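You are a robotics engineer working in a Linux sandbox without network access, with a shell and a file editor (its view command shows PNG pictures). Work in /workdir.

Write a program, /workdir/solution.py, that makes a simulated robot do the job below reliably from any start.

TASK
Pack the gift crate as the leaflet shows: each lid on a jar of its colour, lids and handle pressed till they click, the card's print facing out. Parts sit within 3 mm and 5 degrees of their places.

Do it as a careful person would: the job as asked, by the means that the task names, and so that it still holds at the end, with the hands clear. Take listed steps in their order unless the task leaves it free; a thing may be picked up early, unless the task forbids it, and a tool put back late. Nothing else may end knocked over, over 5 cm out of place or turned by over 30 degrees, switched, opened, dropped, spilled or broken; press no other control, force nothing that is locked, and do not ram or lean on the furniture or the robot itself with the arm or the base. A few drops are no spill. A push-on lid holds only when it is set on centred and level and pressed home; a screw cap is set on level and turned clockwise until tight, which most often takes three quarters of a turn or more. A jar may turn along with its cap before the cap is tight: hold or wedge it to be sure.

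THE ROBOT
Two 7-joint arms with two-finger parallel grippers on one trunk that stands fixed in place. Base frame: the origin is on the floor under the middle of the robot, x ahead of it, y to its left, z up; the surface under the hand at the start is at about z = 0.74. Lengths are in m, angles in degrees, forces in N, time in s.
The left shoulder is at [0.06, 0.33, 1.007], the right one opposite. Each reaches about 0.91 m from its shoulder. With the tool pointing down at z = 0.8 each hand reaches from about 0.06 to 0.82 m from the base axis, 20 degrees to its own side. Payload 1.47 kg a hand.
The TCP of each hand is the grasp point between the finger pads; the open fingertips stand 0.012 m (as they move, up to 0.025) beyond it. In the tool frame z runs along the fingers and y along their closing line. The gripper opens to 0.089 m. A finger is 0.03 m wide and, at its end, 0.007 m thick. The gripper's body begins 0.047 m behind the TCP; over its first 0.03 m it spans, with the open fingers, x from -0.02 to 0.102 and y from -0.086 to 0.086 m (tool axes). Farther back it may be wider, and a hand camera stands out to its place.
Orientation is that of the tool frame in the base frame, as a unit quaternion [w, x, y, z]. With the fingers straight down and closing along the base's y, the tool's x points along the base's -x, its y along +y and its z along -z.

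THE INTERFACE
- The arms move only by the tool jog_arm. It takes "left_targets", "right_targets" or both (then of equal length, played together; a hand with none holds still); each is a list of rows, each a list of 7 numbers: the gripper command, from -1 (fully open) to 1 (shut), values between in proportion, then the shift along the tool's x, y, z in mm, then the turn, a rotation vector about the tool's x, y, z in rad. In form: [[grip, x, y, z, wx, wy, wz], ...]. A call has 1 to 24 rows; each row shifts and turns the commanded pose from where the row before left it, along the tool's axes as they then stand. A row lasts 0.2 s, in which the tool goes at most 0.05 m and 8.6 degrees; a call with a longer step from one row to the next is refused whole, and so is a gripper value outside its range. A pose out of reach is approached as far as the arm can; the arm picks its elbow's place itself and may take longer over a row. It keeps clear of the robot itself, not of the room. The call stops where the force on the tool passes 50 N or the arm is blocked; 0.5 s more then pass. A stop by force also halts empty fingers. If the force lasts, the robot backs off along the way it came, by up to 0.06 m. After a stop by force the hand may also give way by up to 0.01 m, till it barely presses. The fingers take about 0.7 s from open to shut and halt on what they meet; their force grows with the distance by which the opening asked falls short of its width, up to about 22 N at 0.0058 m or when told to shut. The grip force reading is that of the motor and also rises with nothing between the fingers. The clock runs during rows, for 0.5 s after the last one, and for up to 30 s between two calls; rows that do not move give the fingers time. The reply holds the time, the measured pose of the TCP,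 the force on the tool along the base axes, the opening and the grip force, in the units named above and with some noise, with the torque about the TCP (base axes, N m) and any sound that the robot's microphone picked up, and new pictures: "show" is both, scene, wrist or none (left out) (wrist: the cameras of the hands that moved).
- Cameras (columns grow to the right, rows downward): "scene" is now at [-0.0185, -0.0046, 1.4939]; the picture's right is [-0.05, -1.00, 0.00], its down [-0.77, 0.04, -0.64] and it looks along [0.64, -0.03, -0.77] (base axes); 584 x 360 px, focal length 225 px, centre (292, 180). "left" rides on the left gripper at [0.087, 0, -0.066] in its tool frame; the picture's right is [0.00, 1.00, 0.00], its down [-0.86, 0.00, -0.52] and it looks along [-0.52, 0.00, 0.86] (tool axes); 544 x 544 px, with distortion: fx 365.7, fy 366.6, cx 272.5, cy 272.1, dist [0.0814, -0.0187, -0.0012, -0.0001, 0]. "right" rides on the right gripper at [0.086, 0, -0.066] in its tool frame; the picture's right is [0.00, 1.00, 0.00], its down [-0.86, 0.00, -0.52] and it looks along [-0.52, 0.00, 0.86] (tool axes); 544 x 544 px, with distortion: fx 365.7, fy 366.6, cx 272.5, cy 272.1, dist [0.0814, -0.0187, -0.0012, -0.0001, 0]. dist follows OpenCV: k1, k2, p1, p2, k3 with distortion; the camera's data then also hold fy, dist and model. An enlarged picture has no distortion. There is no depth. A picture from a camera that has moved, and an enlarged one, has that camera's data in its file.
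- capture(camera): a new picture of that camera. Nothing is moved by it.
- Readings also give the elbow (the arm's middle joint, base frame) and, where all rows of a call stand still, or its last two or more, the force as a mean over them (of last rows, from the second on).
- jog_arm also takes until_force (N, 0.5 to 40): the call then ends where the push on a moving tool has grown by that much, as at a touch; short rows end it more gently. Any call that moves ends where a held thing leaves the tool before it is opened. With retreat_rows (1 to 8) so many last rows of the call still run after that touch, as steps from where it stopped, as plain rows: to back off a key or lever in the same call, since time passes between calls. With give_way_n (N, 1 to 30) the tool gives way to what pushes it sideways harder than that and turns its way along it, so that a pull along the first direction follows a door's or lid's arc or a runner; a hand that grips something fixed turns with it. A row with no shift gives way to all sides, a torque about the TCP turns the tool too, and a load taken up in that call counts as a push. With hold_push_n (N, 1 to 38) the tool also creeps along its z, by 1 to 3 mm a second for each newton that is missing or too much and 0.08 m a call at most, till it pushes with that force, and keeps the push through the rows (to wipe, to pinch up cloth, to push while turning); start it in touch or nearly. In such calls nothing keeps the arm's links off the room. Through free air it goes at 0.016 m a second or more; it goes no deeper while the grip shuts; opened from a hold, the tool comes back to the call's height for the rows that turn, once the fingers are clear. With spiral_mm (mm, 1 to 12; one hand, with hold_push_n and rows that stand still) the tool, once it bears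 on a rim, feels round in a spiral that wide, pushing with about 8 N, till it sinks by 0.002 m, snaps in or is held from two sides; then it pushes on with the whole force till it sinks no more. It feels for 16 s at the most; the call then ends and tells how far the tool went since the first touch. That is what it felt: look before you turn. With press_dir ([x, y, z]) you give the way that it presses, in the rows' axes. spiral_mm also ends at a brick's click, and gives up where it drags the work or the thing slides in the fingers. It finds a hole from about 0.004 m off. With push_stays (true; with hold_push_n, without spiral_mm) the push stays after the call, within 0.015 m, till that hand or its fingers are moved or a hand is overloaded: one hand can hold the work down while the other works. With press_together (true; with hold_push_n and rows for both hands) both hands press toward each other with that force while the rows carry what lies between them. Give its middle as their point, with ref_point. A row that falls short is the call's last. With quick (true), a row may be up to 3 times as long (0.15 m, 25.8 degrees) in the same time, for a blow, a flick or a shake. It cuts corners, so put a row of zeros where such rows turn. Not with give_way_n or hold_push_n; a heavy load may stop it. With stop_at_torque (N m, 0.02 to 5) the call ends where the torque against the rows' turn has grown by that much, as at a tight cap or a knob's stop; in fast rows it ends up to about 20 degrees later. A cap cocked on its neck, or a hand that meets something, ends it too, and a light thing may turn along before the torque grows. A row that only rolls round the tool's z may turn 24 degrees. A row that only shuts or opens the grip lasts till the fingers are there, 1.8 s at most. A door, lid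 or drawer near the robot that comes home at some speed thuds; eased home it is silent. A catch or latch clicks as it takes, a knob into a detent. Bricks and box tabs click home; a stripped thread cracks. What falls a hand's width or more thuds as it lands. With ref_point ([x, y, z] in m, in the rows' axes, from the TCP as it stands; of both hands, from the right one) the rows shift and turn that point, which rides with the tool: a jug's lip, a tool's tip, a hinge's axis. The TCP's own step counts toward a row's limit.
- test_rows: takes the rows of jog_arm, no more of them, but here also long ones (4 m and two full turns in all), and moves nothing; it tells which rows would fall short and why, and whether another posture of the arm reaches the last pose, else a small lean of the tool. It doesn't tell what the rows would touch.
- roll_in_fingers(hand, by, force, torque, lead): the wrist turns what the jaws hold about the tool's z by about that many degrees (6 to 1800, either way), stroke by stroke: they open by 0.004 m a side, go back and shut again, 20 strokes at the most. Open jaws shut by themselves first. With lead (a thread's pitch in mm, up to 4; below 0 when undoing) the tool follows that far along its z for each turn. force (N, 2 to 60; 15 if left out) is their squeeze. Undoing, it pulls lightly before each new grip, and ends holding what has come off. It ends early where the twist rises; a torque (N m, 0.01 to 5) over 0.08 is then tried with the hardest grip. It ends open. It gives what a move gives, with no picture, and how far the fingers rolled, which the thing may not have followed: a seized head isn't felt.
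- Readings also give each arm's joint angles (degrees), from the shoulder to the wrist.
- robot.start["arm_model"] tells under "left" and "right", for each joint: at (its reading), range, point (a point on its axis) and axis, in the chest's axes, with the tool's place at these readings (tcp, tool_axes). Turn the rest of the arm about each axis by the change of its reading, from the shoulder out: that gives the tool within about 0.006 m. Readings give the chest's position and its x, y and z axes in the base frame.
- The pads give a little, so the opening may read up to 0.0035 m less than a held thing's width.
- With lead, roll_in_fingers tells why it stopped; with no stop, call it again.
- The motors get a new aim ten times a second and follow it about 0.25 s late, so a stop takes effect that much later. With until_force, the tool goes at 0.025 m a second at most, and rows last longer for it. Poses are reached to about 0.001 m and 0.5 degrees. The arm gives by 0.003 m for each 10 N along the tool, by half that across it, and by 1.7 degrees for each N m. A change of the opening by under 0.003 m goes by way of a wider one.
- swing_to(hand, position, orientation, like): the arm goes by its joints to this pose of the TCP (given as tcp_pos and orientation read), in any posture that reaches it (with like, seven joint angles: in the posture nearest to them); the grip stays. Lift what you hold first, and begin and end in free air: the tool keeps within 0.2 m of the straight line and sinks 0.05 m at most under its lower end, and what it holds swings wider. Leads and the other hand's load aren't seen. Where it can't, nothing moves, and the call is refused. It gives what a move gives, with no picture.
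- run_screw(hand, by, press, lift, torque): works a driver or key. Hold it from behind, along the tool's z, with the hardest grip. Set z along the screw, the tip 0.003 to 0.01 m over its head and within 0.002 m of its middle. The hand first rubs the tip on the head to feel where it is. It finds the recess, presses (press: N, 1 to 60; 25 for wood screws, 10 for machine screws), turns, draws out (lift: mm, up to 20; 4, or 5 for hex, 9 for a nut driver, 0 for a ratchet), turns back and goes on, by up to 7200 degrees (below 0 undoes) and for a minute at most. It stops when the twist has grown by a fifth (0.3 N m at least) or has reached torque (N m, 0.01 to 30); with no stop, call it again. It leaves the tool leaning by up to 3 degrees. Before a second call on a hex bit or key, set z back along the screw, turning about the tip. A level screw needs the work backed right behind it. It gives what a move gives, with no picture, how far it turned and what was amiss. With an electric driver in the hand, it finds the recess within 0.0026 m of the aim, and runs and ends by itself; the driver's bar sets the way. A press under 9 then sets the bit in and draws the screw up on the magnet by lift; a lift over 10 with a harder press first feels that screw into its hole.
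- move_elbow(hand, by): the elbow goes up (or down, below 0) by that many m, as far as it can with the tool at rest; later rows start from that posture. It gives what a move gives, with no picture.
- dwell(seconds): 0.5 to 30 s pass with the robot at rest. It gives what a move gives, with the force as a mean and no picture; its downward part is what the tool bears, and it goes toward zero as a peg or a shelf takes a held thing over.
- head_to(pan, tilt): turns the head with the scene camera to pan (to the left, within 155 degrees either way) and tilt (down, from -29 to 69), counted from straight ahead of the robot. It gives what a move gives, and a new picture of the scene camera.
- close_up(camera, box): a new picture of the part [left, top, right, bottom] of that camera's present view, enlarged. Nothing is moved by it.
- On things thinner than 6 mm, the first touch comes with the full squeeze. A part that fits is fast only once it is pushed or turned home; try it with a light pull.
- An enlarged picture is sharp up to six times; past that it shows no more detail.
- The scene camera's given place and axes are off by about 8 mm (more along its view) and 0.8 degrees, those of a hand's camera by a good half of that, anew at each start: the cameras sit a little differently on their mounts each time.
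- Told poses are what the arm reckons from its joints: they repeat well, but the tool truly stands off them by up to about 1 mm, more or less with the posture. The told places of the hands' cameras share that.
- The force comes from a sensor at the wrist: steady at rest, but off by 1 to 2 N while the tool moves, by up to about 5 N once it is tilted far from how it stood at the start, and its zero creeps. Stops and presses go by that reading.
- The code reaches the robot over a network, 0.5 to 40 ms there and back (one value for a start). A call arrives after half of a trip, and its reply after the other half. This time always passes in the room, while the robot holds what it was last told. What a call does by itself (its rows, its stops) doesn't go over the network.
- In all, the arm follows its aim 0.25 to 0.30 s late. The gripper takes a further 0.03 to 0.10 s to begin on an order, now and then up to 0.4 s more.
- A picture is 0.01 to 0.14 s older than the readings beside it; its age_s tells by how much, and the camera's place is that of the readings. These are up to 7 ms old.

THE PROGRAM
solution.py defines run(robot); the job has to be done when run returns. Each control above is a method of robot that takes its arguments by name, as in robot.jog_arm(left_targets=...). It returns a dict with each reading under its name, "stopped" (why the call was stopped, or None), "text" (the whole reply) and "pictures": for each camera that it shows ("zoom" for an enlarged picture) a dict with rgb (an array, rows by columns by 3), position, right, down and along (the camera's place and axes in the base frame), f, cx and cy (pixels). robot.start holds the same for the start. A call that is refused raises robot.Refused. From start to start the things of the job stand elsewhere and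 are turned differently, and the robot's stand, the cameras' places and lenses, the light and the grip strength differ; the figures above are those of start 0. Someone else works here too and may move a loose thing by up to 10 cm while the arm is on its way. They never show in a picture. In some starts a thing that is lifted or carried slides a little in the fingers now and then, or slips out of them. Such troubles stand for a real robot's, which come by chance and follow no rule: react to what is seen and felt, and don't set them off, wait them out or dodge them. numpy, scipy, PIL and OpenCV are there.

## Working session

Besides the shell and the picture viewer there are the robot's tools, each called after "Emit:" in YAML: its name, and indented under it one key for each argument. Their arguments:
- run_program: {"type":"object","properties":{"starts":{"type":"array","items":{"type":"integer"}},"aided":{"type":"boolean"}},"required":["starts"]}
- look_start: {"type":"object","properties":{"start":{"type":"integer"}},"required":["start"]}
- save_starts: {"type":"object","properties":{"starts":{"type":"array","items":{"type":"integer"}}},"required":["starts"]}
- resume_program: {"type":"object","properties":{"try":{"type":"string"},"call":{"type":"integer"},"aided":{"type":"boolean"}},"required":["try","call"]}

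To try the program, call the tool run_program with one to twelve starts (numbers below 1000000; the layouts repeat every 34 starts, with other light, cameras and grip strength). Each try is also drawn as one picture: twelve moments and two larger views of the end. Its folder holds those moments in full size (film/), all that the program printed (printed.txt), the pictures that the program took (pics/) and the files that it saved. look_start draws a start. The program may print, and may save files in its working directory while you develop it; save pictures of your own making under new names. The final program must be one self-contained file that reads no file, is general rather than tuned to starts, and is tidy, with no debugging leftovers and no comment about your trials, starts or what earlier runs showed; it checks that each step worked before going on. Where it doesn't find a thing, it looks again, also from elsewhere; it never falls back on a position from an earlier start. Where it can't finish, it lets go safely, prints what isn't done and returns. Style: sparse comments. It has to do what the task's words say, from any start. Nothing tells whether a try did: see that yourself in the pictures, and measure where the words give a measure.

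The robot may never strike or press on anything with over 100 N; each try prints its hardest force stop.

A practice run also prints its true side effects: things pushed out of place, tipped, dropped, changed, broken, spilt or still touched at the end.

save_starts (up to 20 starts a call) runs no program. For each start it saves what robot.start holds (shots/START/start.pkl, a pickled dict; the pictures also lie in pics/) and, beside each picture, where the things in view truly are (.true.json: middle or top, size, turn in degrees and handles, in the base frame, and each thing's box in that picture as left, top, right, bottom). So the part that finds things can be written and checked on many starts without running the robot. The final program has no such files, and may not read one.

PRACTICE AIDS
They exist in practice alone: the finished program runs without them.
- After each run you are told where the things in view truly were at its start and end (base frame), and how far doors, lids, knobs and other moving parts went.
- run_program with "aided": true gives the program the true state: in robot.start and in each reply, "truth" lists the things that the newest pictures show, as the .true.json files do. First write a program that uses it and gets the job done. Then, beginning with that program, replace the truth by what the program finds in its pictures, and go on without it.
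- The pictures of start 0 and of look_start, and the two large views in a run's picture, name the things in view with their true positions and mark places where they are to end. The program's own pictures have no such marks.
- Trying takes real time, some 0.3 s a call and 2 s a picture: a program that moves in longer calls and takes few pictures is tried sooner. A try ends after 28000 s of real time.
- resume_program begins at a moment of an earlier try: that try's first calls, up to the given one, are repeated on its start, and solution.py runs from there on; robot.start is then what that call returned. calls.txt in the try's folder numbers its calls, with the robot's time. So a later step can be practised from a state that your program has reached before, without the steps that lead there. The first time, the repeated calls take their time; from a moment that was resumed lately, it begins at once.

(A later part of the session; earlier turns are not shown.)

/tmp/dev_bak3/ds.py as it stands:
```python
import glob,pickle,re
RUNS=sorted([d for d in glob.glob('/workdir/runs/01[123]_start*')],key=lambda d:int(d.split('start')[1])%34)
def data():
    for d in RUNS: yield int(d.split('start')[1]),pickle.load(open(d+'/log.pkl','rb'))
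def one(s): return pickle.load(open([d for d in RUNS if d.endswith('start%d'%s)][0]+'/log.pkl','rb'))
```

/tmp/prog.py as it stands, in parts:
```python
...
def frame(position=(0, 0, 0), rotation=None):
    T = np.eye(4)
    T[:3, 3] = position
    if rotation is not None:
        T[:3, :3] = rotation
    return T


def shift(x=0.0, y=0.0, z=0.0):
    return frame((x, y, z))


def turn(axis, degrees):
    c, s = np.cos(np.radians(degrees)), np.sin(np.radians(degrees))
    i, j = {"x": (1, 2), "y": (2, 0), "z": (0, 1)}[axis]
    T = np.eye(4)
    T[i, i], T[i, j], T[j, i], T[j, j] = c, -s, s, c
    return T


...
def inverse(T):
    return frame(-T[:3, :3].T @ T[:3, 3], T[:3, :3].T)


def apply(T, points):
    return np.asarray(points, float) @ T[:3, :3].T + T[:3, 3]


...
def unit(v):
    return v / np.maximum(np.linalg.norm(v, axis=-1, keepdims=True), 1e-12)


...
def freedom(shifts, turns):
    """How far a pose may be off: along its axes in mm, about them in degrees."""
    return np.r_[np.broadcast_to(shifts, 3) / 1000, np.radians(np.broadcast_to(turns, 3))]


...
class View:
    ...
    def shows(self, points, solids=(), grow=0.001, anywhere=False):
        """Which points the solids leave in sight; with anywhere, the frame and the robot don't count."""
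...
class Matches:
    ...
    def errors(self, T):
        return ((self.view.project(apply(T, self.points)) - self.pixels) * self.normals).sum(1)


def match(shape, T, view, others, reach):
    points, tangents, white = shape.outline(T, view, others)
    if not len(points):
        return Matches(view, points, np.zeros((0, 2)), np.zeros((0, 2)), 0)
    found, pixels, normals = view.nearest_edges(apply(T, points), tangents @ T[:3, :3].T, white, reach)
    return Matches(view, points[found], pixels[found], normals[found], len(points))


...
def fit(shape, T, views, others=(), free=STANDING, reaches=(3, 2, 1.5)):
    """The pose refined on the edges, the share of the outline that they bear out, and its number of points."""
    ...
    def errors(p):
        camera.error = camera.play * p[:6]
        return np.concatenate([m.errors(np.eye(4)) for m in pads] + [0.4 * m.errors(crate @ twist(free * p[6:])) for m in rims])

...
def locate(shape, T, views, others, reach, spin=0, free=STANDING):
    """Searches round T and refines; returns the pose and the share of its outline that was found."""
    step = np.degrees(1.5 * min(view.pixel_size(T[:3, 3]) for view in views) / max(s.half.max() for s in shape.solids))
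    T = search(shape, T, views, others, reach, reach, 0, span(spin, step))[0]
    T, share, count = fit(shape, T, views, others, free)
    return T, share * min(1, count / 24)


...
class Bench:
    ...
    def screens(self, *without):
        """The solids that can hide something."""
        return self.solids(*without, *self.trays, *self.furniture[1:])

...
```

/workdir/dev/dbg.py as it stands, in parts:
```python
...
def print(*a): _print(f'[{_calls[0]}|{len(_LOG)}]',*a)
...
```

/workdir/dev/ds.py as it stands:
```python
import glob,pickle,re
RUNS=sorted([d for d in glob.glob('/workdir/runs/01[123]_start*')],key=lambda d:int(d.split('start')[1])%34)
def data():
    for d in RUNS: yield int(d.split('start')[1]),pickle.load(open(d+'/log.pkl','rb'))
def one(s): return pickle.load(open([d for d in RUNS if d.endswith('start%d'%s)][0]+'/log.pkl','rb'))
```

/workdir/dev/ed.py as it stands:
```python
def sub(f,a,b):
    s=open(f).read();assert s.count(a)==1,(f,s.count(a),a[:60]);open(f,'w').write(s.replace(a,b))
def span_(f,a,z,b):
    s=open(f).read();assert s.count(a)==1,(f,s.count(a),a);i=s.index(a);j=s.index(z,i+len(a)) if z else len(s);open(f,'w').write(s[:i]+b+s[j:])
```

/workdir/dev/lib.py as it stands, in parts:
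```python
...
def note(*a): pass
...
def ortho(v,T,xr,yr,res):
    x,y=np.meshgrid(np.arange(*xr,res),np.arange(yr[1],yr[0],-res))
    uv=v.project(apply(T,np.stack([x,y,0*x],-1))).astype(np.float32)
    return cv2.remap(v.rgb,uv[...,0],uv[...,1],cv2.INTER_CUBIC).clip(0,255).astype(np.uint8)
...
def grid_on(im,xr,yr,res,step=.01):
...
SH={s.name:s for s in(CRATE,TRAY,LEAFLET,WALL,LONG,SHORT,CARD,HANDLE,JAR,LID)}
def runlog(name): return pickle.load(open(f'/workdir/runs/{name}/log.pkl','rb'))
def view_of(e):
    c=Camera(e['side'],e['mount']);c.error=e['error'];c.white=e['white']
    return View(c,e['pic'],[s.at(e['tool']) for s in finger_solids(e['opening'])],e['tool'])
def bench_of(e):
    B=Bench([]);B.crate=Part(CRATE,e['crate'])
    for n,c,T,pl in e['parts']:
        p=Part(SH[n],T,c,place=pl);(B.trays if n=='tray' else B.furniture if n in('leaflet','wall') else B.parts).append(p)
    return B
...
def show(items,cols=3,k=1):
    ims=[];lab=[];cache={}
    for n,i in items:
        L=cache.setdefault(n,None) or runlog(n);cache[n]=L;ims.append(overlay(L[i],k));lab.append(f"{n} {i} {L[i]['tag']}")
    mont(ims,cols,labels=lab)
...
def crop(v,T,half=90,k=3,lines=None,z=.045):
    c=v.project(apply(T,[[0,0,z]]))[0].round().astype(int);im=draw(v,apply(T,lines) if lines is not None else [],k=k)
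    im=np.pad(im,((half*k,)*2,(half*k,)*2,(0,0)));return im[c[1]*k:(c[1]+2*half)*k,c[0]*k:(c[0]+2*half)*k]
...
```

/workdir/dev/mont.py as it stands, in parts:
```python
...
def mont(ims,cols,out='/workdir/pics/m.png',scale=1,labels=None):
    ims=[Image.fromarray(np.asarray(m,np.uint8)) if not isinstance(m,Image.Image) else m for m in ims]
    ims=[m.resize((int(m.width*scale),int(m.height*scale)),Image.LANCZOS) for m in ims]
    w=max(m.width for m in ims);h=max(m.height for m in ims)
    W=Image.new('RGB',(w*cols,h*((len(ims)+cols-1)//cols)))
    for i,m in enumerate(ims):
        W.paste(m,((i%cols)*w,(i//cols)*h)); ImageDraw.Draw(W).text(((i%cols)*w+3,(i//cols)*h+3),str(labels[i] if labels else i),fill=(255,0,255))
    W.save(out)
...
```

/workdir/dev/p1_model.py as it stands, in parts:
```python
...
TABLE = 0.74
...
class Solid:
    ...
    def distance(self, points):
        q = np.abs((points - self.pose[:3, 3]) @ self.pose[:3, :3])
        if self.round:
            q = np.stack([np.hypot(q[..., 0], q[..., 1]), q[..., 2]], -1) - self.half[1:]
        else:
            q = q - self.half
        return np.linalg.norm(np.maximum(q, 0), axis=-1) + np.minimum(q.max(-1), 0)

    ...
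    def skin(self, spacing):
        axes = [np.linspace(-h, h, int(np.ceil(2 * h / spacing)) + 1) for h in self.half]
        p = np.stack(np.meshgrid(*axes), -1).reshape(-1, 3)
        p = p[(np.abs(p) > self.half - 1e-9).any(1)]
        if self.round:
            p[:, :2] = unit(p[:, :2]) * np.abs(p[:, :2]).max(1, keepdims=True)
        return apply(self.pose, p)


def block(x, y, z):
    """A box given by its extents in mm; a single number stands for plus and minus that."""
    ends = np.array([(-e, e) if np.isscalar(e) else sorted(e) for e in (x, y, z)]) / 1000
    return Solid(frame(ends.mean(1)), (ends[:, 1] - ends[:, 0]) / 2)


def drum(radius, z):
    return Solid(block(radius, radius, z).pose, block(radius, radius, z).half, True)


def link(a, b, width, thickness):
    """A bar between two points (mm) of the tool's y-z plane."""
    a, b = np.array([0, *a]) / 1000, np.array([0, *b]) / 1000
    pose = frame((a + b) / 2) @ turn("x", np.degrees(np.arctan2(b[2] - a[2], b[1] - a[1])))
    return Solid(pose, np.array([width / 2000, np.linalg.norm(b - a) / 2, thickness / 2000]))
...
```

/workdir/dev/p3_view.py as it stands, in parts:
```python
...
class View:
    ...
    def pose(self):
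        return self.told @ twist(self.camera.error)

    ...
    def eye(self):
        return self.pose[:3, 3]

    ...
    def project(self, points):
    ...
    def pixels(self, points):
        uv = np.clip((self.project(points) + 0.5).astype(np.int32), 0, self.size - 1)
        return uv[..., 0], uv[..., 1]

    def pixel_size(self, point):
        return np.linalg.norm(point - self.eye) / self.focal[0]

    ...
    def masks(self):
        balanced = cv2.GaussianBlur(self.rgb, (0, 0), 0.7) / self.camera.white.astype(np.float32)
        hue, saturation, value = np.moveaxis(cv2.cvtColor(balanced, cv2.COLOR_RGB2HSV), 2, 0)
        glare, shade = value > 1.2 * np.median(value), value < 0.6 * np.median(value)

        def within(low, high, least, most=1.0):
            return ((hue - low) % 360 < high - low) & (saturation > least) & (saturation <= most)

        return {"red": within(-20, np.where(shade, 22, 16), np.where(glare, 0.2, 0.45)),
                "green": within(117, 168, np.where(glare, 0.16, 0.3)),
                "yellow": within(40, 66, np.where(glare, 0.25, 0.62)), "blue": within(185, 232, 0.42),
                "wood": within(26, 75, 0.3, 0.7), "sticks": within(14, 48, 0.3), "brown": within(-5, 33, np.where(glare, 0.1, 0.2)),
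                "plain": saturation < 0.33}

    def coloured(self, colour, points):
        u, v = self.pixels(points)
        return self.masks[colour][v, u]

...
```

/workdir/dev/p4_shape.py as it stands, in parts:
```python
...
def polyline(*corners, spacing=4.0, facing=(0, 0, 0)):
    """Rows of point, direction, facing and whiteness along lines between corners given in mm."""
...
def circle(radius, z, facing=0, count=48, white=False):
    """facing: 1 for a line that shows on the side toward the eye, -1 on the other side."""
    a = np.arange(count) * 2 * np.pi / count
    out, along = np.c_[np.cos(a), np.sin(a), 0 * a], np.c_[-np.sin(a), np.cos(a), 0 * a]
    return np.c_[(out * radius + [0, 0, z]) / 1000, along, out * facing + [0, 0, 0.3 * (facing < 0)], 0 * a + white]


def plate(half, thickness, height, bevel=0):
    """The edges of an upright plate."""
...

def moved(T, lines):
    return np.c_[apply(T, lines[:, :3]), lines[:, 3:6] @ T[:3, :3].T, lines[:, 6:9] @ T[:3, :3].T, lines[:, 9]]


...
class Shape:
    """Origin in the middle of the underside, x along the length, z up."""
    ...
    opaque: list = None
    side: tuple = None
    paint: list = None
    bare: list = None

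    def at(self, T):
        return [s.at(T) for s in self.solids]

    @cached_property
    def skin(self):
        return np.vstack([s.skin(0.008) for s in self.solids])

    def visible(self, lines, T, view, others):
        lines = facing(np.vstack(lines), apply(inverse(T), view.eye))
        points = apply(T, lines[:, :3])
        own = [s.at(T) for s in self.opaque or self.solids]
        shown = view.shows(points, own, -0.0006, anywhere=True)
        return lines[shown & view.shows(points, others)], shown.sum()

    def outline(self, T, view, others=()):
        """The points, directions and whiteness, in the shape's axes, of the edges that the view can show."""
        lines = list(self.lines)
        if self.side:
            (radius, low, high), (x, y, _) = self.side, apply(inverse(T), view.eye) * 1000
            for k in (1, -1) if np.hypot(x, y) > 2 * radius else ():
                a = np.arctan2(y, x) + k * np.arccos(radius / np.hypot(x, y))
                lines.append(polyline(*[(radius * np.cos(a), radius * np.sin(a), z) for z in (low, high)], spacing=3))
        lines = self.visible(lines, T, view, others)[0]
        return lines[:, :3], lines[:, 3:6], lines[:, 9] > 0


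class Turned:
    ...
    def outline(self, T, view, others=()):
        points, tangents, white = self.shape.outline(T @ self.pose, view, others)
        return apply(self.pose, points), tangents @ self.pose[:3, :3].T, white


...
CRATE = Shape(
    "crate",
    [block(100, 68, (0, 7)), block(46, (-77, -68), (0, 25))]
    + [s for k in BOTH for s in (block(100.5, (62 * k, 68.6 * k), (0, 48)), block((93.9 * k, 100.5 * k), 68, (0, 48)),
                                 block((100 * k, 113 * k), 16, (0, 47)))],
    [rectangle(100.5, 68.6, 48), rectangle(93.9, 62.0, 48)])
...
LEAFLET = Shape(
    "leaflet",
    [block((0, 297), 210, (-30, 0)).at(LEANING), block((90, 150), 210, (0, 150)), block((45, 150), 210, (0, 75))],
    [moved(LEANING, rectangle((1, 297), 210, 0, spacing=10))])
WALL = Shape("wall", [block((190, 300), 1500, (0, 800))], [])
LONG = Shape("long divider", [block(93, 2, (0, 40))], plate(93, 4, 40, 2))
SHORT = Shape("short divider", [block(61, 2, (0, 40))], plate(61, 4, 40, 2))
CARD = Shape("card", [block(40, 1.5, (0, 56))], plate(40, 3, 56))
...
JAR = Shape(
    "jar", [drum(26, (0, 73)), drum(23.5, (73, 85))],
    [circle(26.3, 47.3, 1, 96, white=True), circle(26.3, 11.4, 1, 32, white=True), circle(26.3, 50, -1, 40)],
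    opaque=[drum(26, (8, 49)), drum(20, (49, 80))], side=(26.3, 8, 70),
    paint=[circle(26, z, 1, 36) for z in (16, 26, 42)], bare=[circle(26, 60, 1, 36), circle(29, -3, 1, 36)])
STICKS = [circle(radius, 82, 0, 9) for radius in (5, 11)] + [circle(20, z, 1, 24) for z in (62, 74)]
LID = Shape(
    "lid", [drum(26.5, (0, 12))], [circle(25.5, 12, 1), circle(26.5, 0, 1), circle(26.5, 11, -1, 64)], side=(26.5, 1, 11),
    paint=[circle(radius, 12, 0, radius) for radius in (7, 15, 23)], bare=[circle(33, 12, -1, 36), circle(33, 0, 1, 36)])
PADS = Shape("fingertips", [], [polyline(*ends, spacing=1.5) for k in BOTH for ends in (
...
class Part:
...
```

View /workdir/pics/m.png

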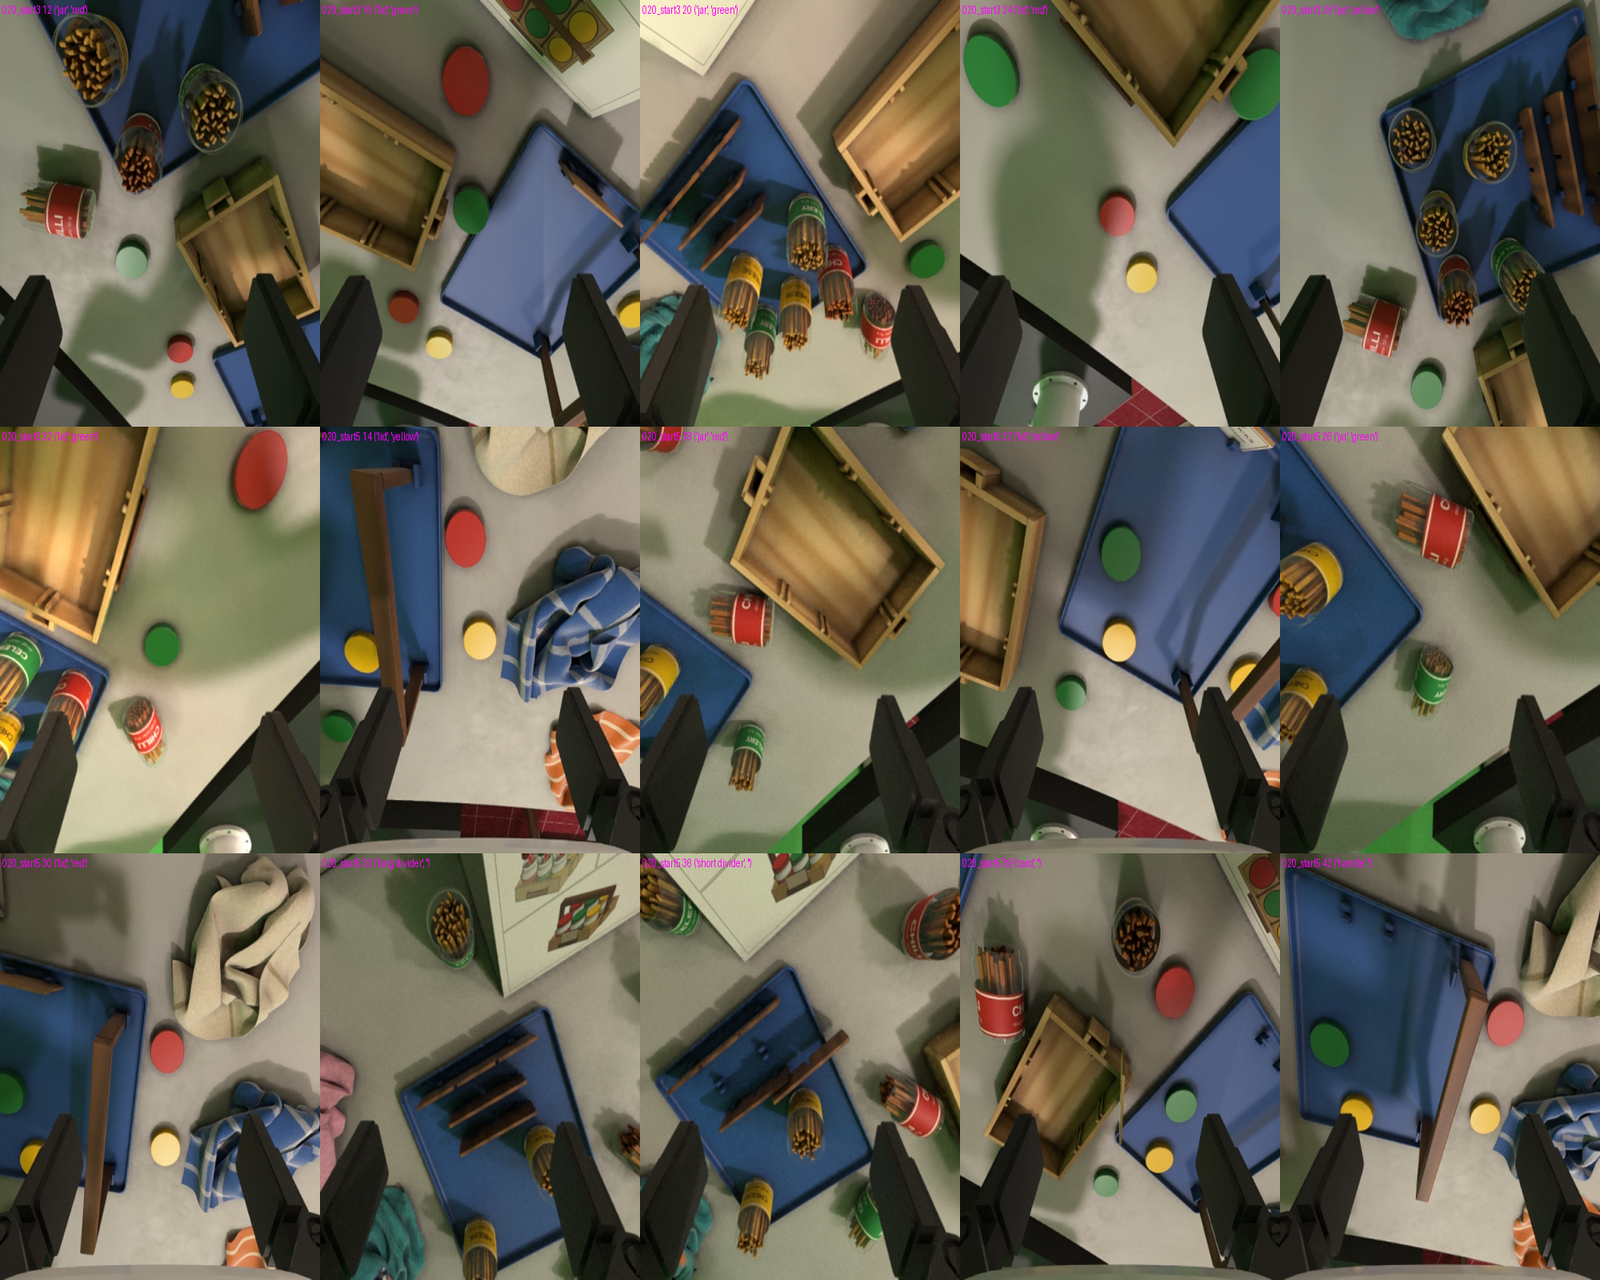

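```bash
cd /workdir/dev; python - <<'E'
from ed import *
sub('p1_model.py','''        return apply(self.pose, p)

''','''        return apply(self.pose, p)

    def facets(self, spacing):
        """Points spread over the surface, and for each its outward normal times its area."""
        points, areas = [], []
        for normal in np.vstack([np.eye(3), -np.eye(3)]):
            counts = np.where(normal, 1, np.ceil(2 * self.half / spacing))
            grid = np.stack(np.meshgrid(*[(2 * np.arange(n) + 1) / n - 1 for n in counts]), -1).reshape(-1, 3)
            points.append((grid + normal) * self.half)
            areas += [4 * self.half.prod() * normal / self.half / len(grid)] * len(grid)
        p, a = np.vstack(points), np.array(areas)
        if self.round:
            p[:, :2] = unit(p[:, :2]) * np.abs(p[:, :2]).max(1, keepdims=True)
            a[:, :2] = unit(p[:, :2]) * np.linalg.norm(a[:, :2], axis=1, keepdims=True)
        return apply(self.pose, p), a @ self.pose[:3, :3].T

''')
sub('p3_view.py','''                "plain": saturation < 0.33}''','''                "lettered": cv2.GaussianBlur(np.minimum(self.strokes, 0.1), (0, 0), 4) > 0.022}''')
sub('p3_view.py','''    def coloured(''','''    @cached_property
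    def strokes(self):
        """How much darker than its close surroundings each pixel is."""
        return cv2.morphologyEx(np.log(self.smooth[..., 1]), cv2.MORPH_BLACKHAT, np.ones((7, 7)))

    def covered(self, solids):
        """The pixels that the solids take up."""
        mask = np.zeros(self.rgb.shape[:2], np.uint8)
        for s in solids:
            points = s.skin(0.012)
            points = points[apply(inverse(self.pose), points)[:, 2] > 0.02]
            if len(points):
                cv2.fillConvexPoly(mask, cv2.convexHull(np.rint(self.project(points)).astype(np.int32)), 1)
        return cv2.dilate(mask, np.ones((3, 3))) > 0

    def coloured(''')
sub('p4_shape.py','''circle(26.5, 11, -1, 64)], side=(26.5, 1, 11),''','''circle(26.5, 11, -1, 64), moved(turn("x", 180), circle(26.5, 0, -1))],
    side=(26.5, 1, 11),''')
sub('p4_shape.py','''    def visible(self''','''    @cached_property
    def middle(self):
        return (self.skin.min(0) + self.skin.max(0)) / 2

    def over(self, axis):
        """Half a turn about the middle."""
        return frame(self.middle) @ turn(axis, 180) @ frame(-self.middle)

    def visible(self''')
E
grep -n '"plain"' p*.py
cat > p6_hunt.py <<'E'


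# ---------------------------------------------------------------- finding a part that has fallen

def coats(part):
    """The solids of a part with the colours that they may show."""
    if part.shape is JAR:
        return [(drum(26, (12, 47)), [part.colour]), (drum(17, (52, 80)), ["sticks"])]
    colours = {LID: [part.colour], CARD: ["brown", "lettered"]}.get(part.shape, ["brown"])
    return [(s, colours) for s in part.shape.solids]


def stray_colour(view, colours, things, size):
    """For each pixel: 1 where it has a colour that no known thing accounts for, down to -1 where it surely has not."""
    mask = np.any([view.masks[colour] for colour in colours], axis=0)
    alike = [p for p in things if p.shape is LEAFLET or p.shape is not CRATE and any(set(c) & set(colours) for _, c in coats(p))]
    mask &= ~view.covered([s for p in alike for s in p.solids])
    mask &= cv2.morphologyEx(mask.astype(np.uint8), cv2.MORPH_OPEN, cv2.getStructuringElement(cv2.MORPH_ELLIPSE, (size, size))) == 0
    hidden = view.covered([s for p in things for s in p.solids])
    weights = np.where(mask, 1.0, np.where(hidden, -0.15, -0.8)) * ~view.covered(view.body)
    weights[[0, -1]] = weights[:, [0, -1]] = 0
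    return weights.astype(np.float32)


def cover_colour(part, views, things, count=400):
    """Poses near the part's last one in which it covers the most stray colour, the best first, with that area."""
    rng, shape, near = np.random.default_rng(0), part.shape, part.pose[:3, 3] * [1, 1, 0] + [0, 0, TABLE]
    layers = []
    for solid, colours in coats(part):
        points, areas = solid.facets(0.011)
        keep = (areas[:, 2] == 0) | (shape is not JAR)
        maps = [stray_colour(view, colours, things, int(0.085 / view.pixel_size(near))) for view in views]
        layers.append(((points[keep] - shape.middle).astype(np.float32), areas[keep].astype(np.float32), maps))

    def read(view, weights, points):
        u, v = view.pixels(points)
        return weights[v, u]

    def covering(R, t):
        total = 0
        for points, areas, maps in layers:
            placed = (points @ R.transpose(0, 2, 1) + t[:, None]).astype(np.float32)
            total -= 0.3 * np.maximum(0, TABLE - placed[..., 2].min(1))
            for view, weights in zip(views, maps):
                toward = np.einsum("nij,ni->nj", R, unit(view.eye - t))
                total += (np.maximum(toward @ areas.T, 0) * read(view, weights, placed)).sum(1)
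        return total

    spots = near + rng.uniform((-0.2, -0.2, 0), (0.2, 0.2, 0.125), (200000, 3))
    votes = sum(read(view, weights, spots) for view, weights in zip(views, layers[0][2]))
    t, R = spots[np.argsort(-votes - rng.random(len(spots)))[:count]], Rotation.random(count, random_state=0).as_matrix()
    best = covering(R, t)
    for size in np.geomspace(1, 0.06, 240):
        steps = size * rng.random((count, 1)) * rng.normal(size=(count, 6))
        moved_t, moved_R = t + 0.02 * steps[:, :3], R @ Rotation.from_rotvec(steps[:, 3:] * 0.025 / np.abs(shape.skin - shape.middle).max(0)[[2, 0, 0]]).as_matrix()
        score = covering(moved_R, moved_t)
        better = score > best
        t[better], R[better], best[better] = moved_t[better], moved_R[better], score[better]
    return [(frame(t[i], R[i]) @ frame(-shape.middle), best[i]) for i in np.argsort(-best)]


def find_fallen(part, views, things, others):
    """The part's pose, however it lies, and the share of its outline that bears this out."""
    shape, guesses = part.shape, []
    found = cover_colour(part, views, things)
    for T, area in found:
        if area > 0.4 * found[0][1] and all(np.max(clearance_each(shape, T, U)) > 0.004 for U, _ in guesses):
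            guesses.append((T, area))
        if len(guesses) == 10:
            break
    fits = [(*fit(shape, T, views, others, freedom(5, 5), (5, 3, 2, 1.5)), area) for T, area in guesses]
    note("fits", *[f"{share:.2f}/{count}/{area * 1e4:.0f}" for _, share, count, area in fits])
    return max(((T, share * min(1, count / 60), area) for T, share, count, area in fits), key=lambda f: f[1] * np.sqrt(f[2]), default=(None, 0, 0))[:2]


def clearance_each(shape, T, U):
    points = apply(T, shape.skin[::5])
    return np.min([s.distance(points) for s in shape.at(U)], axis=0)
E
cat > t15.py <<'E'
from lib import *
import lib
lib.note=lambda *a:print('    ',*a)
ims=[];lab=[]
for n in sys.argv[2:]:
    L=runlog(n)
    for i,e in enumerate(L):
        if e['tag']=='drop' and L[i-1]['tag']!='drop' and any(k in e['dropped'][0] for k in sys.argv[1].split(',')):
            E=[x for x in L[i:i+3] if x['tag']=='drop'];V=[view_of(x) for x in E];B=bench_of(e);sh,col,at=e['dropped'];part=Part(SH[sh],at,col);t0=time.time()
            B.furniture=B.furniture[:2]
            T,share=find_fallen(part,V,[B.crate,B.furniture[0]]+B.parts,B.screens())
            if T is None: print(n,i,part,'none');continue
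            c=apply(T,part.shape.middle);tr=[t for x in E for t in x['truth'] if sh.split()[-1] in t['name'].split()]
            t=min(tr,key=lambda t:np.linalg.norm(t['centre']-c),default=None)
            print(n,i,part,f'share {share:.2f} tilt {np.degrees(np.arccos(T[2,2])):.0f}',t and (((c-t['centre'])*1000).round(1),t['tilt']),f'{time.time()-t0:.0f}s')
            for v in V:
                h={'handle':150,'long divider':150}.get(sh,75)
                ims.append(cv2.resize(crop(v,T,h,2,part.shape.outline(T,v,B.screens())[0],part.shape.middle[2]),(260,260),interpolation=cv2.INTER_AREA));lab.append(f'{n[4:]} {i} {share:.2f}')
mont(ims,6,labels=lab)
E
python t15.py jar 020_start2 020_start3 020_start5 020_start6
```

```text
     fits 0.88/190/54 0.86/190/52 0.87/189/52 0.88/189/51 0.88/189/50 0.88/189/50 0.86/191/49 0.87/189/49 0.88/190/48 0.88/190/48
020_start2 12 red jar share 0.88 tilt 90 (array([0.1, 1.1, 0.1]), 90) 1s
     fits 0.89/189/32 0.91/189/31 0.47/194/29 0.91/189/28 0.91/190/28 0.87/192/27 0.51/178/27 0.48/194/26 0.90/192/26 0.90/189/25
020_start2 20 green jar share 0.89 tilt 90 (array([-0.2,  0.5, -0.4]), 90) 1s
     fits 0.78/186/49 0.78/186/48 0.79/184/48 0.80/184/47 0.79/186/45 0.80/185/45 0.42/182/44 0.77/184/44 0.44/183/44 0.48/186/43
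020_start2 28 yellow jar share 0.78 tilt 90 (array([ 0.2, -0.3,  0.3]), 90) 1s
     fits 0.92/193/55 0.92/192/53 0.90/193/53 0.92/194/52 0.92/194/52 0.91/192/51 0.90/194/50 0.92/192/50 0.91/195/50 0.91/195/50
020_start3 12 red jar share 0.92 tilt 90 (array([ 1. , -0.5, -0.1]), 90) 1s
     fits 0.94/200/32 0.93/201/29 0.94/201/29 0.94/200/29 0.42/204/28 0.94/199/27 0.93/200/26 0.53/200/24 0.92/200/23 0.78/203/22
020_start3 20 green jar share 0.94 tilt 0 (array([-0.9,  0.7,  0.9]), 0) 1s
     fits 0.51/74/24 0.43/61/24 0.19/80/23 0.23/69/23 0.18/78/23 0.37/76/23 0.15/75/23 0.41/81/23 0.24/76/22 0.26/187/22
020_start3 28 yellow jar share 0.51 tilt 49 (array([-38.3, -82.1,   8.7]), 0) 1s
     fits 0.86/192/46 0.88/190/46 0.88/188/45 0.87/191/45 0.87/189/44 0.88/188/44 0.88/188/43 0.88/188/43 0.88/187/43 0.88/189/42
020_start5 18 red jar share 0.88 tilt 90 (array([ 0.5,  0.1, -0.1]), 90) 1s
     fits 0.86/211/43 0.92/190/43 0.91/190/42 0.86/208/42 0.85/209/41 0.91/191/41 0.90/189/41 0.86/209/41 0.91/190/41 0.78/208/41
020_start5 26 green jar share 0.92 tilt 89 (array([0.9, 0. , 0.1]), 90) 1s
     fits 0.31/193/48 0.33/178/48 0.27/168/47 0.29/166/47 0.28/183/47 0.33/164/47 0.29/160/46 0.92/208/46 0.35/164/46 0.30/164/46
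020_start6 12 yellow jar share 0.92 tilt 45 (array([-2. ,  0.4,  0.5]), 45) 1s
     fits 0.88/199/60 0.88/198/59 0.88/197/59 0.85/197/58 0.87/199/58 0.87/198/58 0.88/200/57 0.84/199/57 0.88/197/56 0.57/199/56
020_start6 20 yellow jar share 0.88 tilt 91 (array([ 0.7, -0.4,  1. ]), 91) 1s
     fits 1.00/172/65 1.00/173/65 1.00/172/64 1.00/172/64 0.99/171/64 1.00/172/64 1.00/172/63 1.00/172/63 0.99/171/63 1.00/172/63
020_start6 28 red jar share 1.00 tilt 79 (array([ 0.1, -0.8,  0.1]), 79) 1s
```

```bash
cd /workdir/dev; python t15.py lid 020_start2 020_start3 020_start5 020_start6 | grep -v fits;  python t15.py divider,card,handle 020_start2 020_start3 020_start5 020_start6
```

```text
020_start2 16 yellow lid share 0.93 tilt 163 (array([0.2, 0.9, 1.5]), 164) 1s
020_start2 24 yellow lid share 0.87 tilt 22 (array([ 0.4, -0.4,  1. ]), 164) 1s
020_start2 32 red lid share 0.83 tilt 7 (array([-0.7, -0.3,  1. ]), 180) 1s
020_start3 16 green lid share 0.93 tilt 168 (array([-0.3, -0.9, -1.1]), 17) 1s
020_start3 24 red lid share 0.89 tilt 1 (array([ 0.1,  0. , -0.1]), 0) 1s
020_start3 32 green lid share 0.94 tilt 180 (array([-0.2,  0.2, -1.5]), 0) 1s
020_start5 14 yellow lid share 0.91 tilt 178 (array([ 0. , -0.3,  0.1]), 0) 1s
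020_start5 22 yellow lid share 0.95 tilt 179 (array([-90.9, -45.7,  -0.3]), 0) 1s
020_start5 30 red lid share 0.97 tilt 175 (array([0.5, 0.3, 0.7]), 0) 1s
020_start6 16 red lid share 0.95 tilt 178 (array([-1.6,  1.4,  0.4]), 0) 1s
020_start6 24 yellow lid share 0.79 tilt 1 (array([-2.4,  0.9,  0.7]), 0) 1s
020_start6 32 yellow lid share 0.96 tilt 177 (array([ 33.1, 186.1,  -4.3]), 0) 1s
     fits 0.67/158/104 0.61/253/102 0.43/188/102 0.46/212/101 0.62/222/101 0.63/163/101 0.55/230/101 0.37/183/100 0.48/167/100 0.40/207/98
020_start2 35 long divider share 0.67 tilt 114 (array([-1.5, -1.5, -4.8]), 51) 1s
     fits 0.86/208/95 0.82/206/95 0.60/202/95 0.44/160/95 0.85/210/95 0.32/170/95 0.81/231/95 0.74/209/95 0.68/202/95 0.45/184/95
020_start2 38 short divider share 0.86 tilt 88 (array([ 0.5, -0.9,  1.1]), 90) 1s
     fits 0.95/236/87 0.95/236/87 0.86/220/87 0.90/236/87 0.94/236/87 0.95/236/87 0.96/220/87 0.96/220/87 0.96/220/87 0.96/220/87
020_start2 41 card share 0.96 tilt 89 (array([ 0.4, -0.5,  0.6]), 89) 1s
     fits 0.15/98/35 0.16/147/35 0.53/172/35 0.29/108/32 0.12/145/30 0.16/140/27 0.15/154/25 0.44/98/24 0.12/136/24 0.19/149/23
020_start2 44 handle share 0.53 tilt 106 None 2sTraceback (most recent call last):
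  File "/workdir/dev/t15.py", line 18, in <module>
    ims.append(cv2.resize(crop(v,T,h,2,part.shape.outline(T,v,B.screens())[0],part.shape.middle[2]),(260,260),interpolation=cv2.INTER_AREA));lab.append(f'{n[4:]} {i} {share:.2f}')
               ~~~~~~~~~~^^^^^^^^^^^^^^^^^^^^^^^^^^^^^^^^^^^^^^^^^^^^^^^^^^^^^^^^^^^^^^^^^^^^^^^^^^^^^^^^^^^^^^^^^^^^^^^^^^^^^^^^^^^^^^^^^^
cv2.error: OpenCV(4.12.0) /io/opencv/modules/imgproc/src/resize.cpp:4208: error: (-215:Assertion failed) !ssize.empty() in function 'resize'
```

View /workdir/pics/m.png

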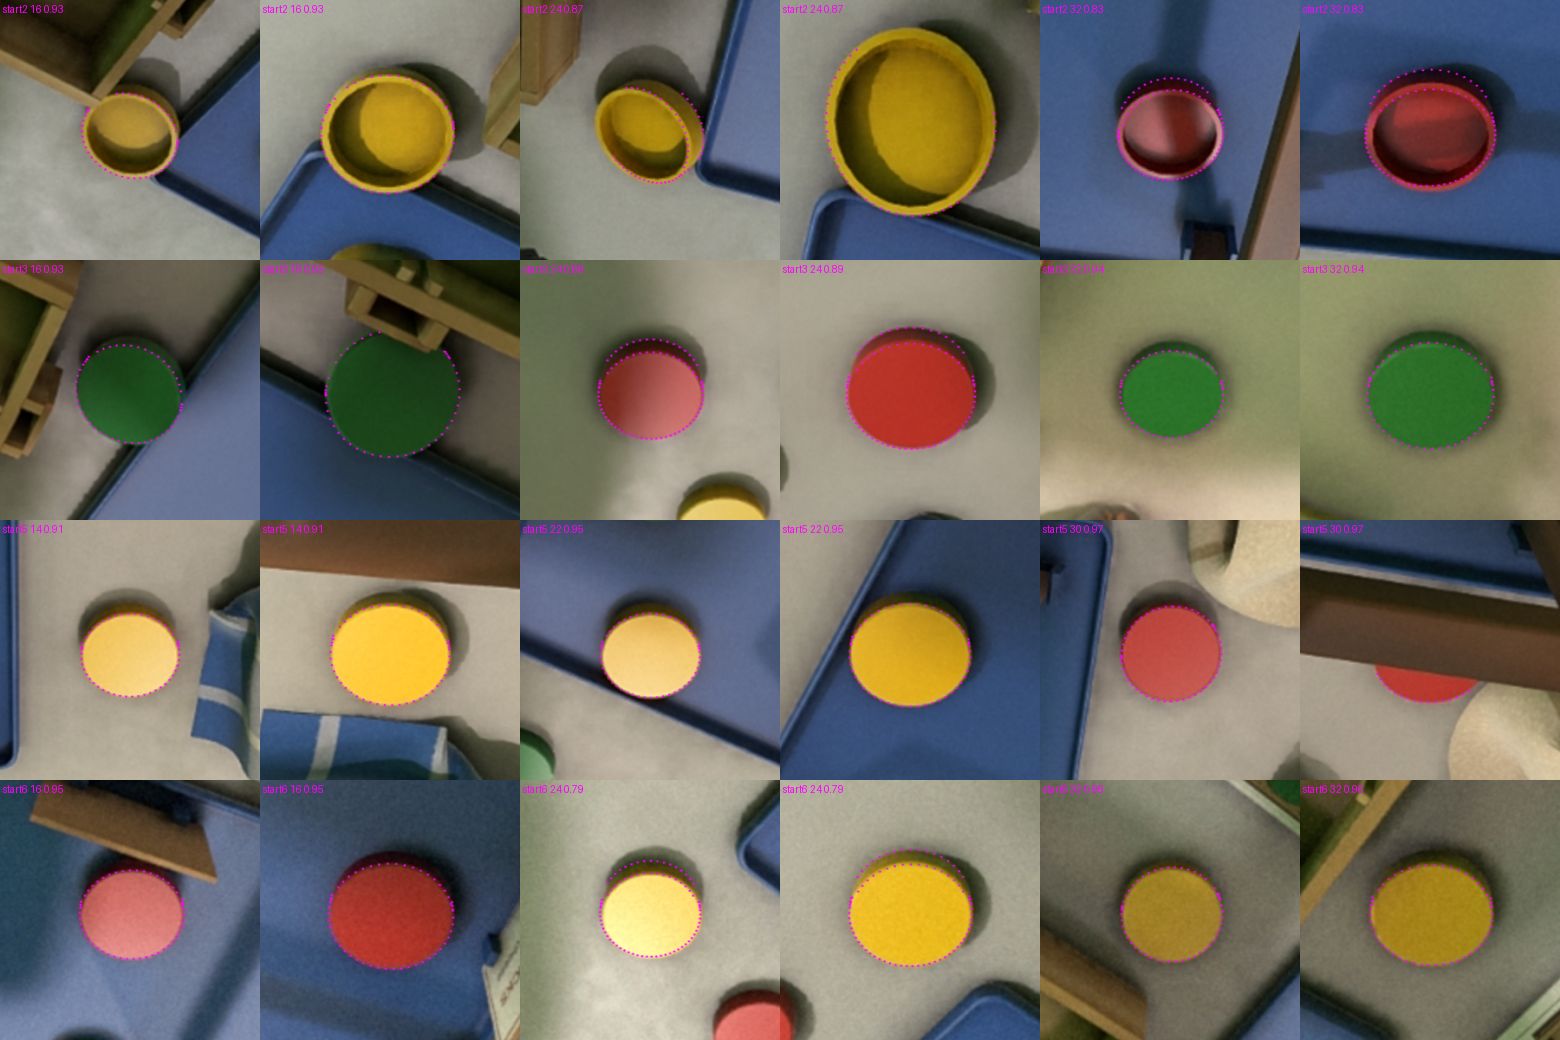

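```bash
cd /workdir/dev; cat > x1.py <<'E'
from lib import *
ims=[]
def get(n,i):
    L=runlog(n);e=L[i];V=[view_of(x) for x in L[i:i+2]];B=bench_of(e);sh,col,at=e['dropped'];part=Part(SH[sh],at,col);B.furniture=B.furniture[:2]
    return V,find_fallen(part,V,[B.crate,B.furniture[0]]+B.parts,B.screens())[0],part.shape
for n,i,j in (('020_start2',38,1),('020_start6',35,1),('020_start6',38,1)):
    V,T,sh=get(n,i);v=V[j];k=np.sign(apply(inverse(T),v.eye)[1]);F=T@shift(0,.002*k,0)@turn('x',90);xr,yr=(-.1,.1),(-.01,.05)
    ims.append(grid_on(ortho(v,F,xr,yr,.00016),xr,yr,.00016))
V,T,sh=get('020_start2',24);v=V[1];T=T if T[2,2]>0 else T@LID.over('x');xr=yr=(-.03,.03)
ims.append(grid_on(ortho(v,T@shift(z=.012),xr,yr,.00016),xr,yr,.00016))
mont(ims,1)
E
python x1.py
```

```text
(no output)
```

View /workdir/pics/m.png

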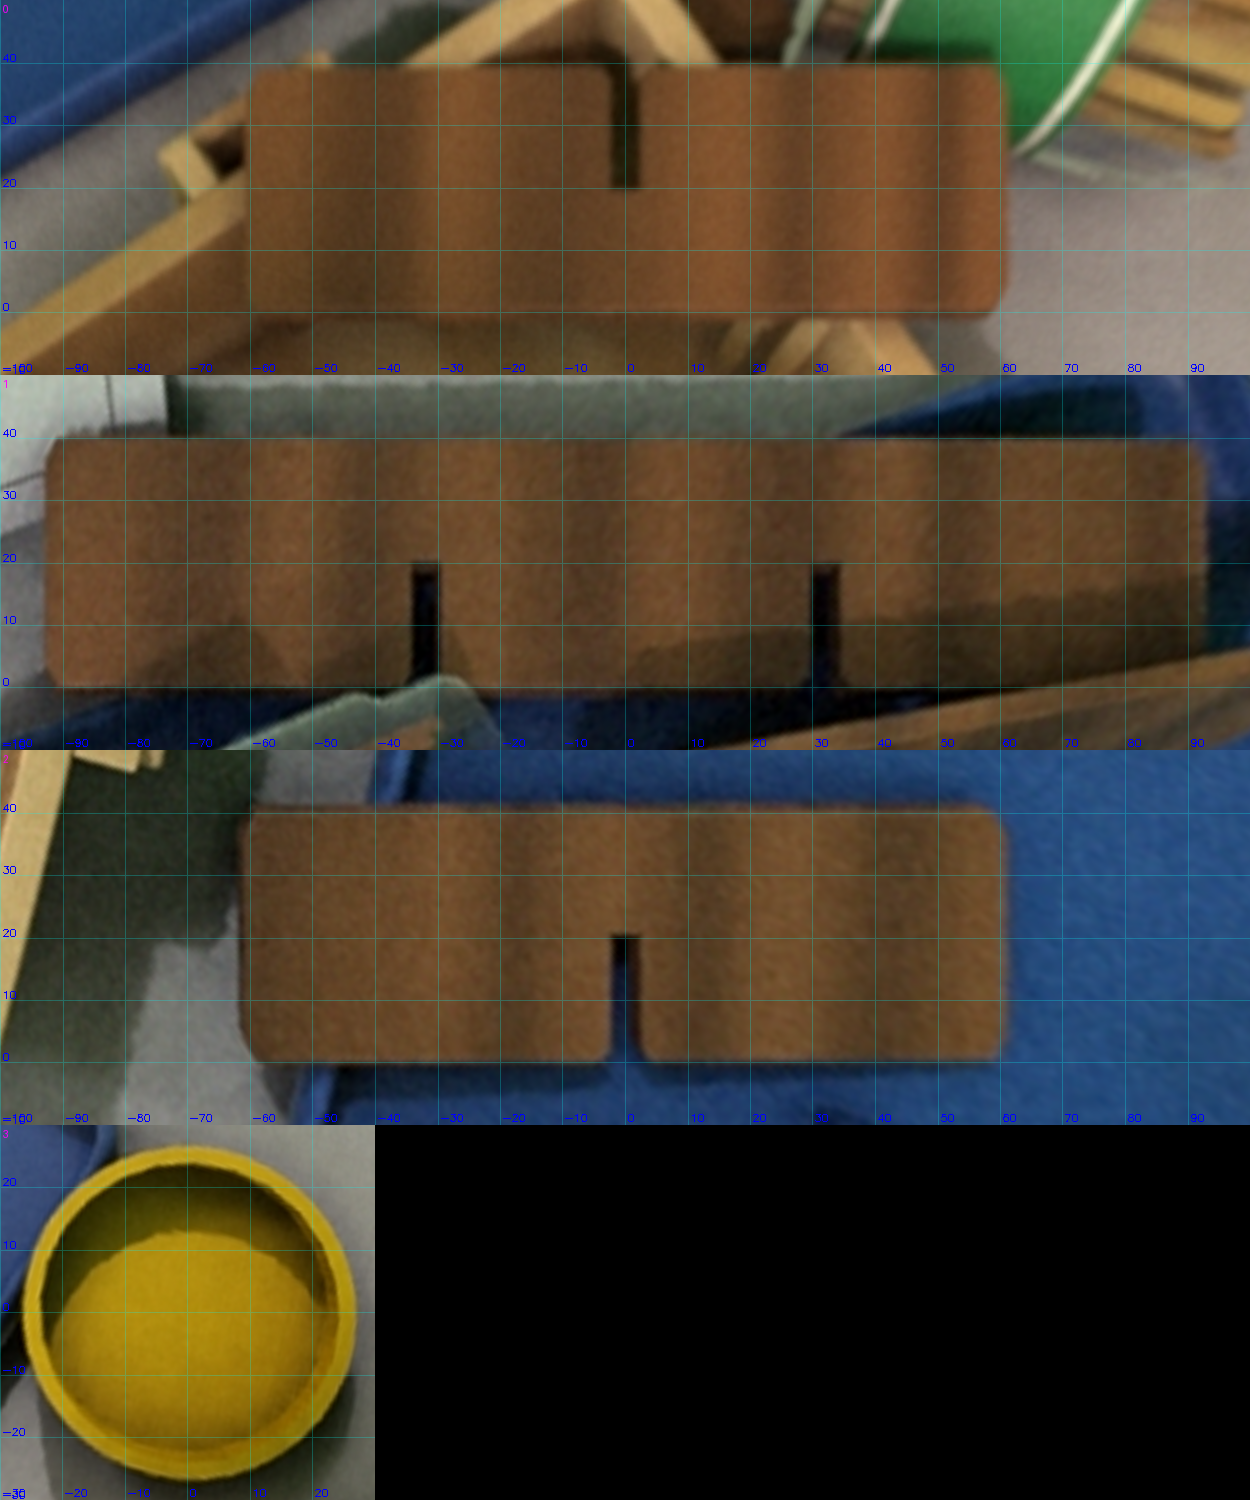

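```bash
cd /workdir/dev; python - <<'E'
from ed import *
sub('p4_shape.py','''def moved(T, lines):''','''def slot(x, mouth, end):
    """The edges of a slot in a divider, on both its faces."""
    return [polyline((x - 2.3, y, mouth), (x - 2.3, y, end), (x + 2.3, y, end), (x + 2.3, y, mouth), spacing=1.5,
                     facing=(0, y / 4, 0)) for y in (2, -2)]


def moved(T, lines):''')
sub('p4_shape.py','plate(93, 4, 40, 2))','plate(93, 4, 40, 2) + slot(32, 38, 20) + slot(-32, 38, 20))')
sub('p4_shape.py','plate(61, 4, 40, 2))','plate(61, 4, 40, 2) + slot(0, 2, 20))')
span_('p4_shape.py','LID = Shape(','    paint=[circle(radius, 12','''HOLLOW = [circle(26.5, 0, -1), circle(24, 0, -1, 64), circle(26.5, -11, 1)]
LID = Shape(
    "lid", [drum(26.5, (0, 12))],
    [circle(25.5, 12, 1), circle(26.5, 0, 1), circle(26.5, 11, -1, 64)] + [moved(turn("x", 180), line) for line in HOLLOW[:2]],
    side=(26.5, 1, 11),
''')
E
cat > x1.py <<'E'
from lib import *
def ev(T,V,o):
    T,s,c=fit(LID,T,V,o,freedom(2,2));return c*(s-.55),s
IN=Shape('x',[],[circle(23.8,12,-1,64)])
def inner(T,v,o):
    m=match(IN,T,v,o,1.0);return (np.abs(m.errors(T))<1).sum()/max(m.sought,1) if m.sought>8 else np.nan
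def rough(T,v,o):
    pts=[apply(T,circle(r,12,0,48)[:,:3]) for r in (22,19,15,11)];ok=v.shows(pts[0],o)&v.shows(pts[-1],o)
    c=[np.log(v.smooth[v.pixels(p)[::-1]]) for p in pts];d=np.max([np.abs(a-b).max(1) for a,b in zip(c,c[1:])],0)[ok]
    return np.percentile(d,65) if ok.sum()>16 else np.nan
for n,i in (('020_start2',16),('020_start2',24),('020_start2',32)):
    L=runlog(n);e=L[i];V=[view_of(x) for x in L[i:i+2]];B=bench_of(e);sh,col,at=e['dropped'];part=Part(SH[sh],at,col);B.furniture=B.furniture[:2]
    T=find_fallen(part,V,[B.crate,B.furniture[0]]+B.parts,B.screens())[0];T=T if T[2,2]>0 else T@LID.over('x')
    print('hollow',[(round(inner(T,v,B.screens()),2),round(rough(T,v,B.screens()),3)) for v in V])
R=[]
for n in sorted(glob.glob('/workdir/runs/019_*')+glob.glob('/workdir/runs/020_*')):
    L=runlog(os.path.basename(n))
    for i,e in enumerate(L):
        if e['tag'].startswith('fetch'):
            B=bench_of(e);v=view_of(e)
            p=min((p for p in B.parts if p.place is None),key=lambda p:np.linalg.norm(p.pose[:2,3]-(e['tool'][:3,3]+e['tool'][:3,2]*.1*(e['tag']=='fetch'))[:2]))
            if p.shape is LID:
                o=B.screens(p);T,s=locate(LID,p.pose,[v],o,.008)
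                if s>.5:R.append((inner(T,v,o),rough(T,v,o),e['tag']=='fetch'))
R=np.array(R);print(len(R));print(np.sort(R[:,0])[-12:].round(2));print(np.sort(R[:,1])[-12:].round(3))
E
python x1.py
```

```text
hollow [(np.float64(1.0), np.float32(0.414)), (np.float64(0.95), np.float32(0.343))]
hollow [(np.float64(0.71), np.float32(0.19)), (np.float64(0.98), np.float32(0.333))]
hollow [(np.float64(1.0), np.float32(0.398)), (np.float64(1.0), np.float32(0.459))]
78
[0.04 0.05 0.05 0.05 0.05 0.05 0.06 0.07 0.09 0.1  0.1  0.15]
[0.059 0.06  0.061 0.078 0.078 0.081 0.086 0.089 0.099 0.105 0.11  0.122]
```

```bash
cd /workdir/dev; cat > x1.py <<'E'
from lib import *
ims=[];lab=[]
for n,i in (('020_start2',35),('020_start2',44),('020_start5',33),('020_start5',36),('020_start5',39),('020_start5',42),('020_start6',41),('020_start6',44)):
    L=runlog(n);e=L[i];V=[view_of(x) for x in L[i:i+2]];B=bench_of(e);sh,col,at=e['dropped'];part=Part(SH[sh],at,col);B.furniture=B.furniture[:2]
    v=V[1];w=stray_colour(v,coats(part)[0][1],[B.crate,B.furniture[0]]+B.parts,int(.085/v.pixel_size(at[:3,3]*[1,1,0]+[0,0,TABLE])))
    ims+=[v.rgb,np.dstack([(w+1)*127]*3)];lab+=[f'{n} {i} {sh}','']
mont(ims,4,labels=lab,scale=.7)
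E
python x1.py
```

```text
(no output)
```

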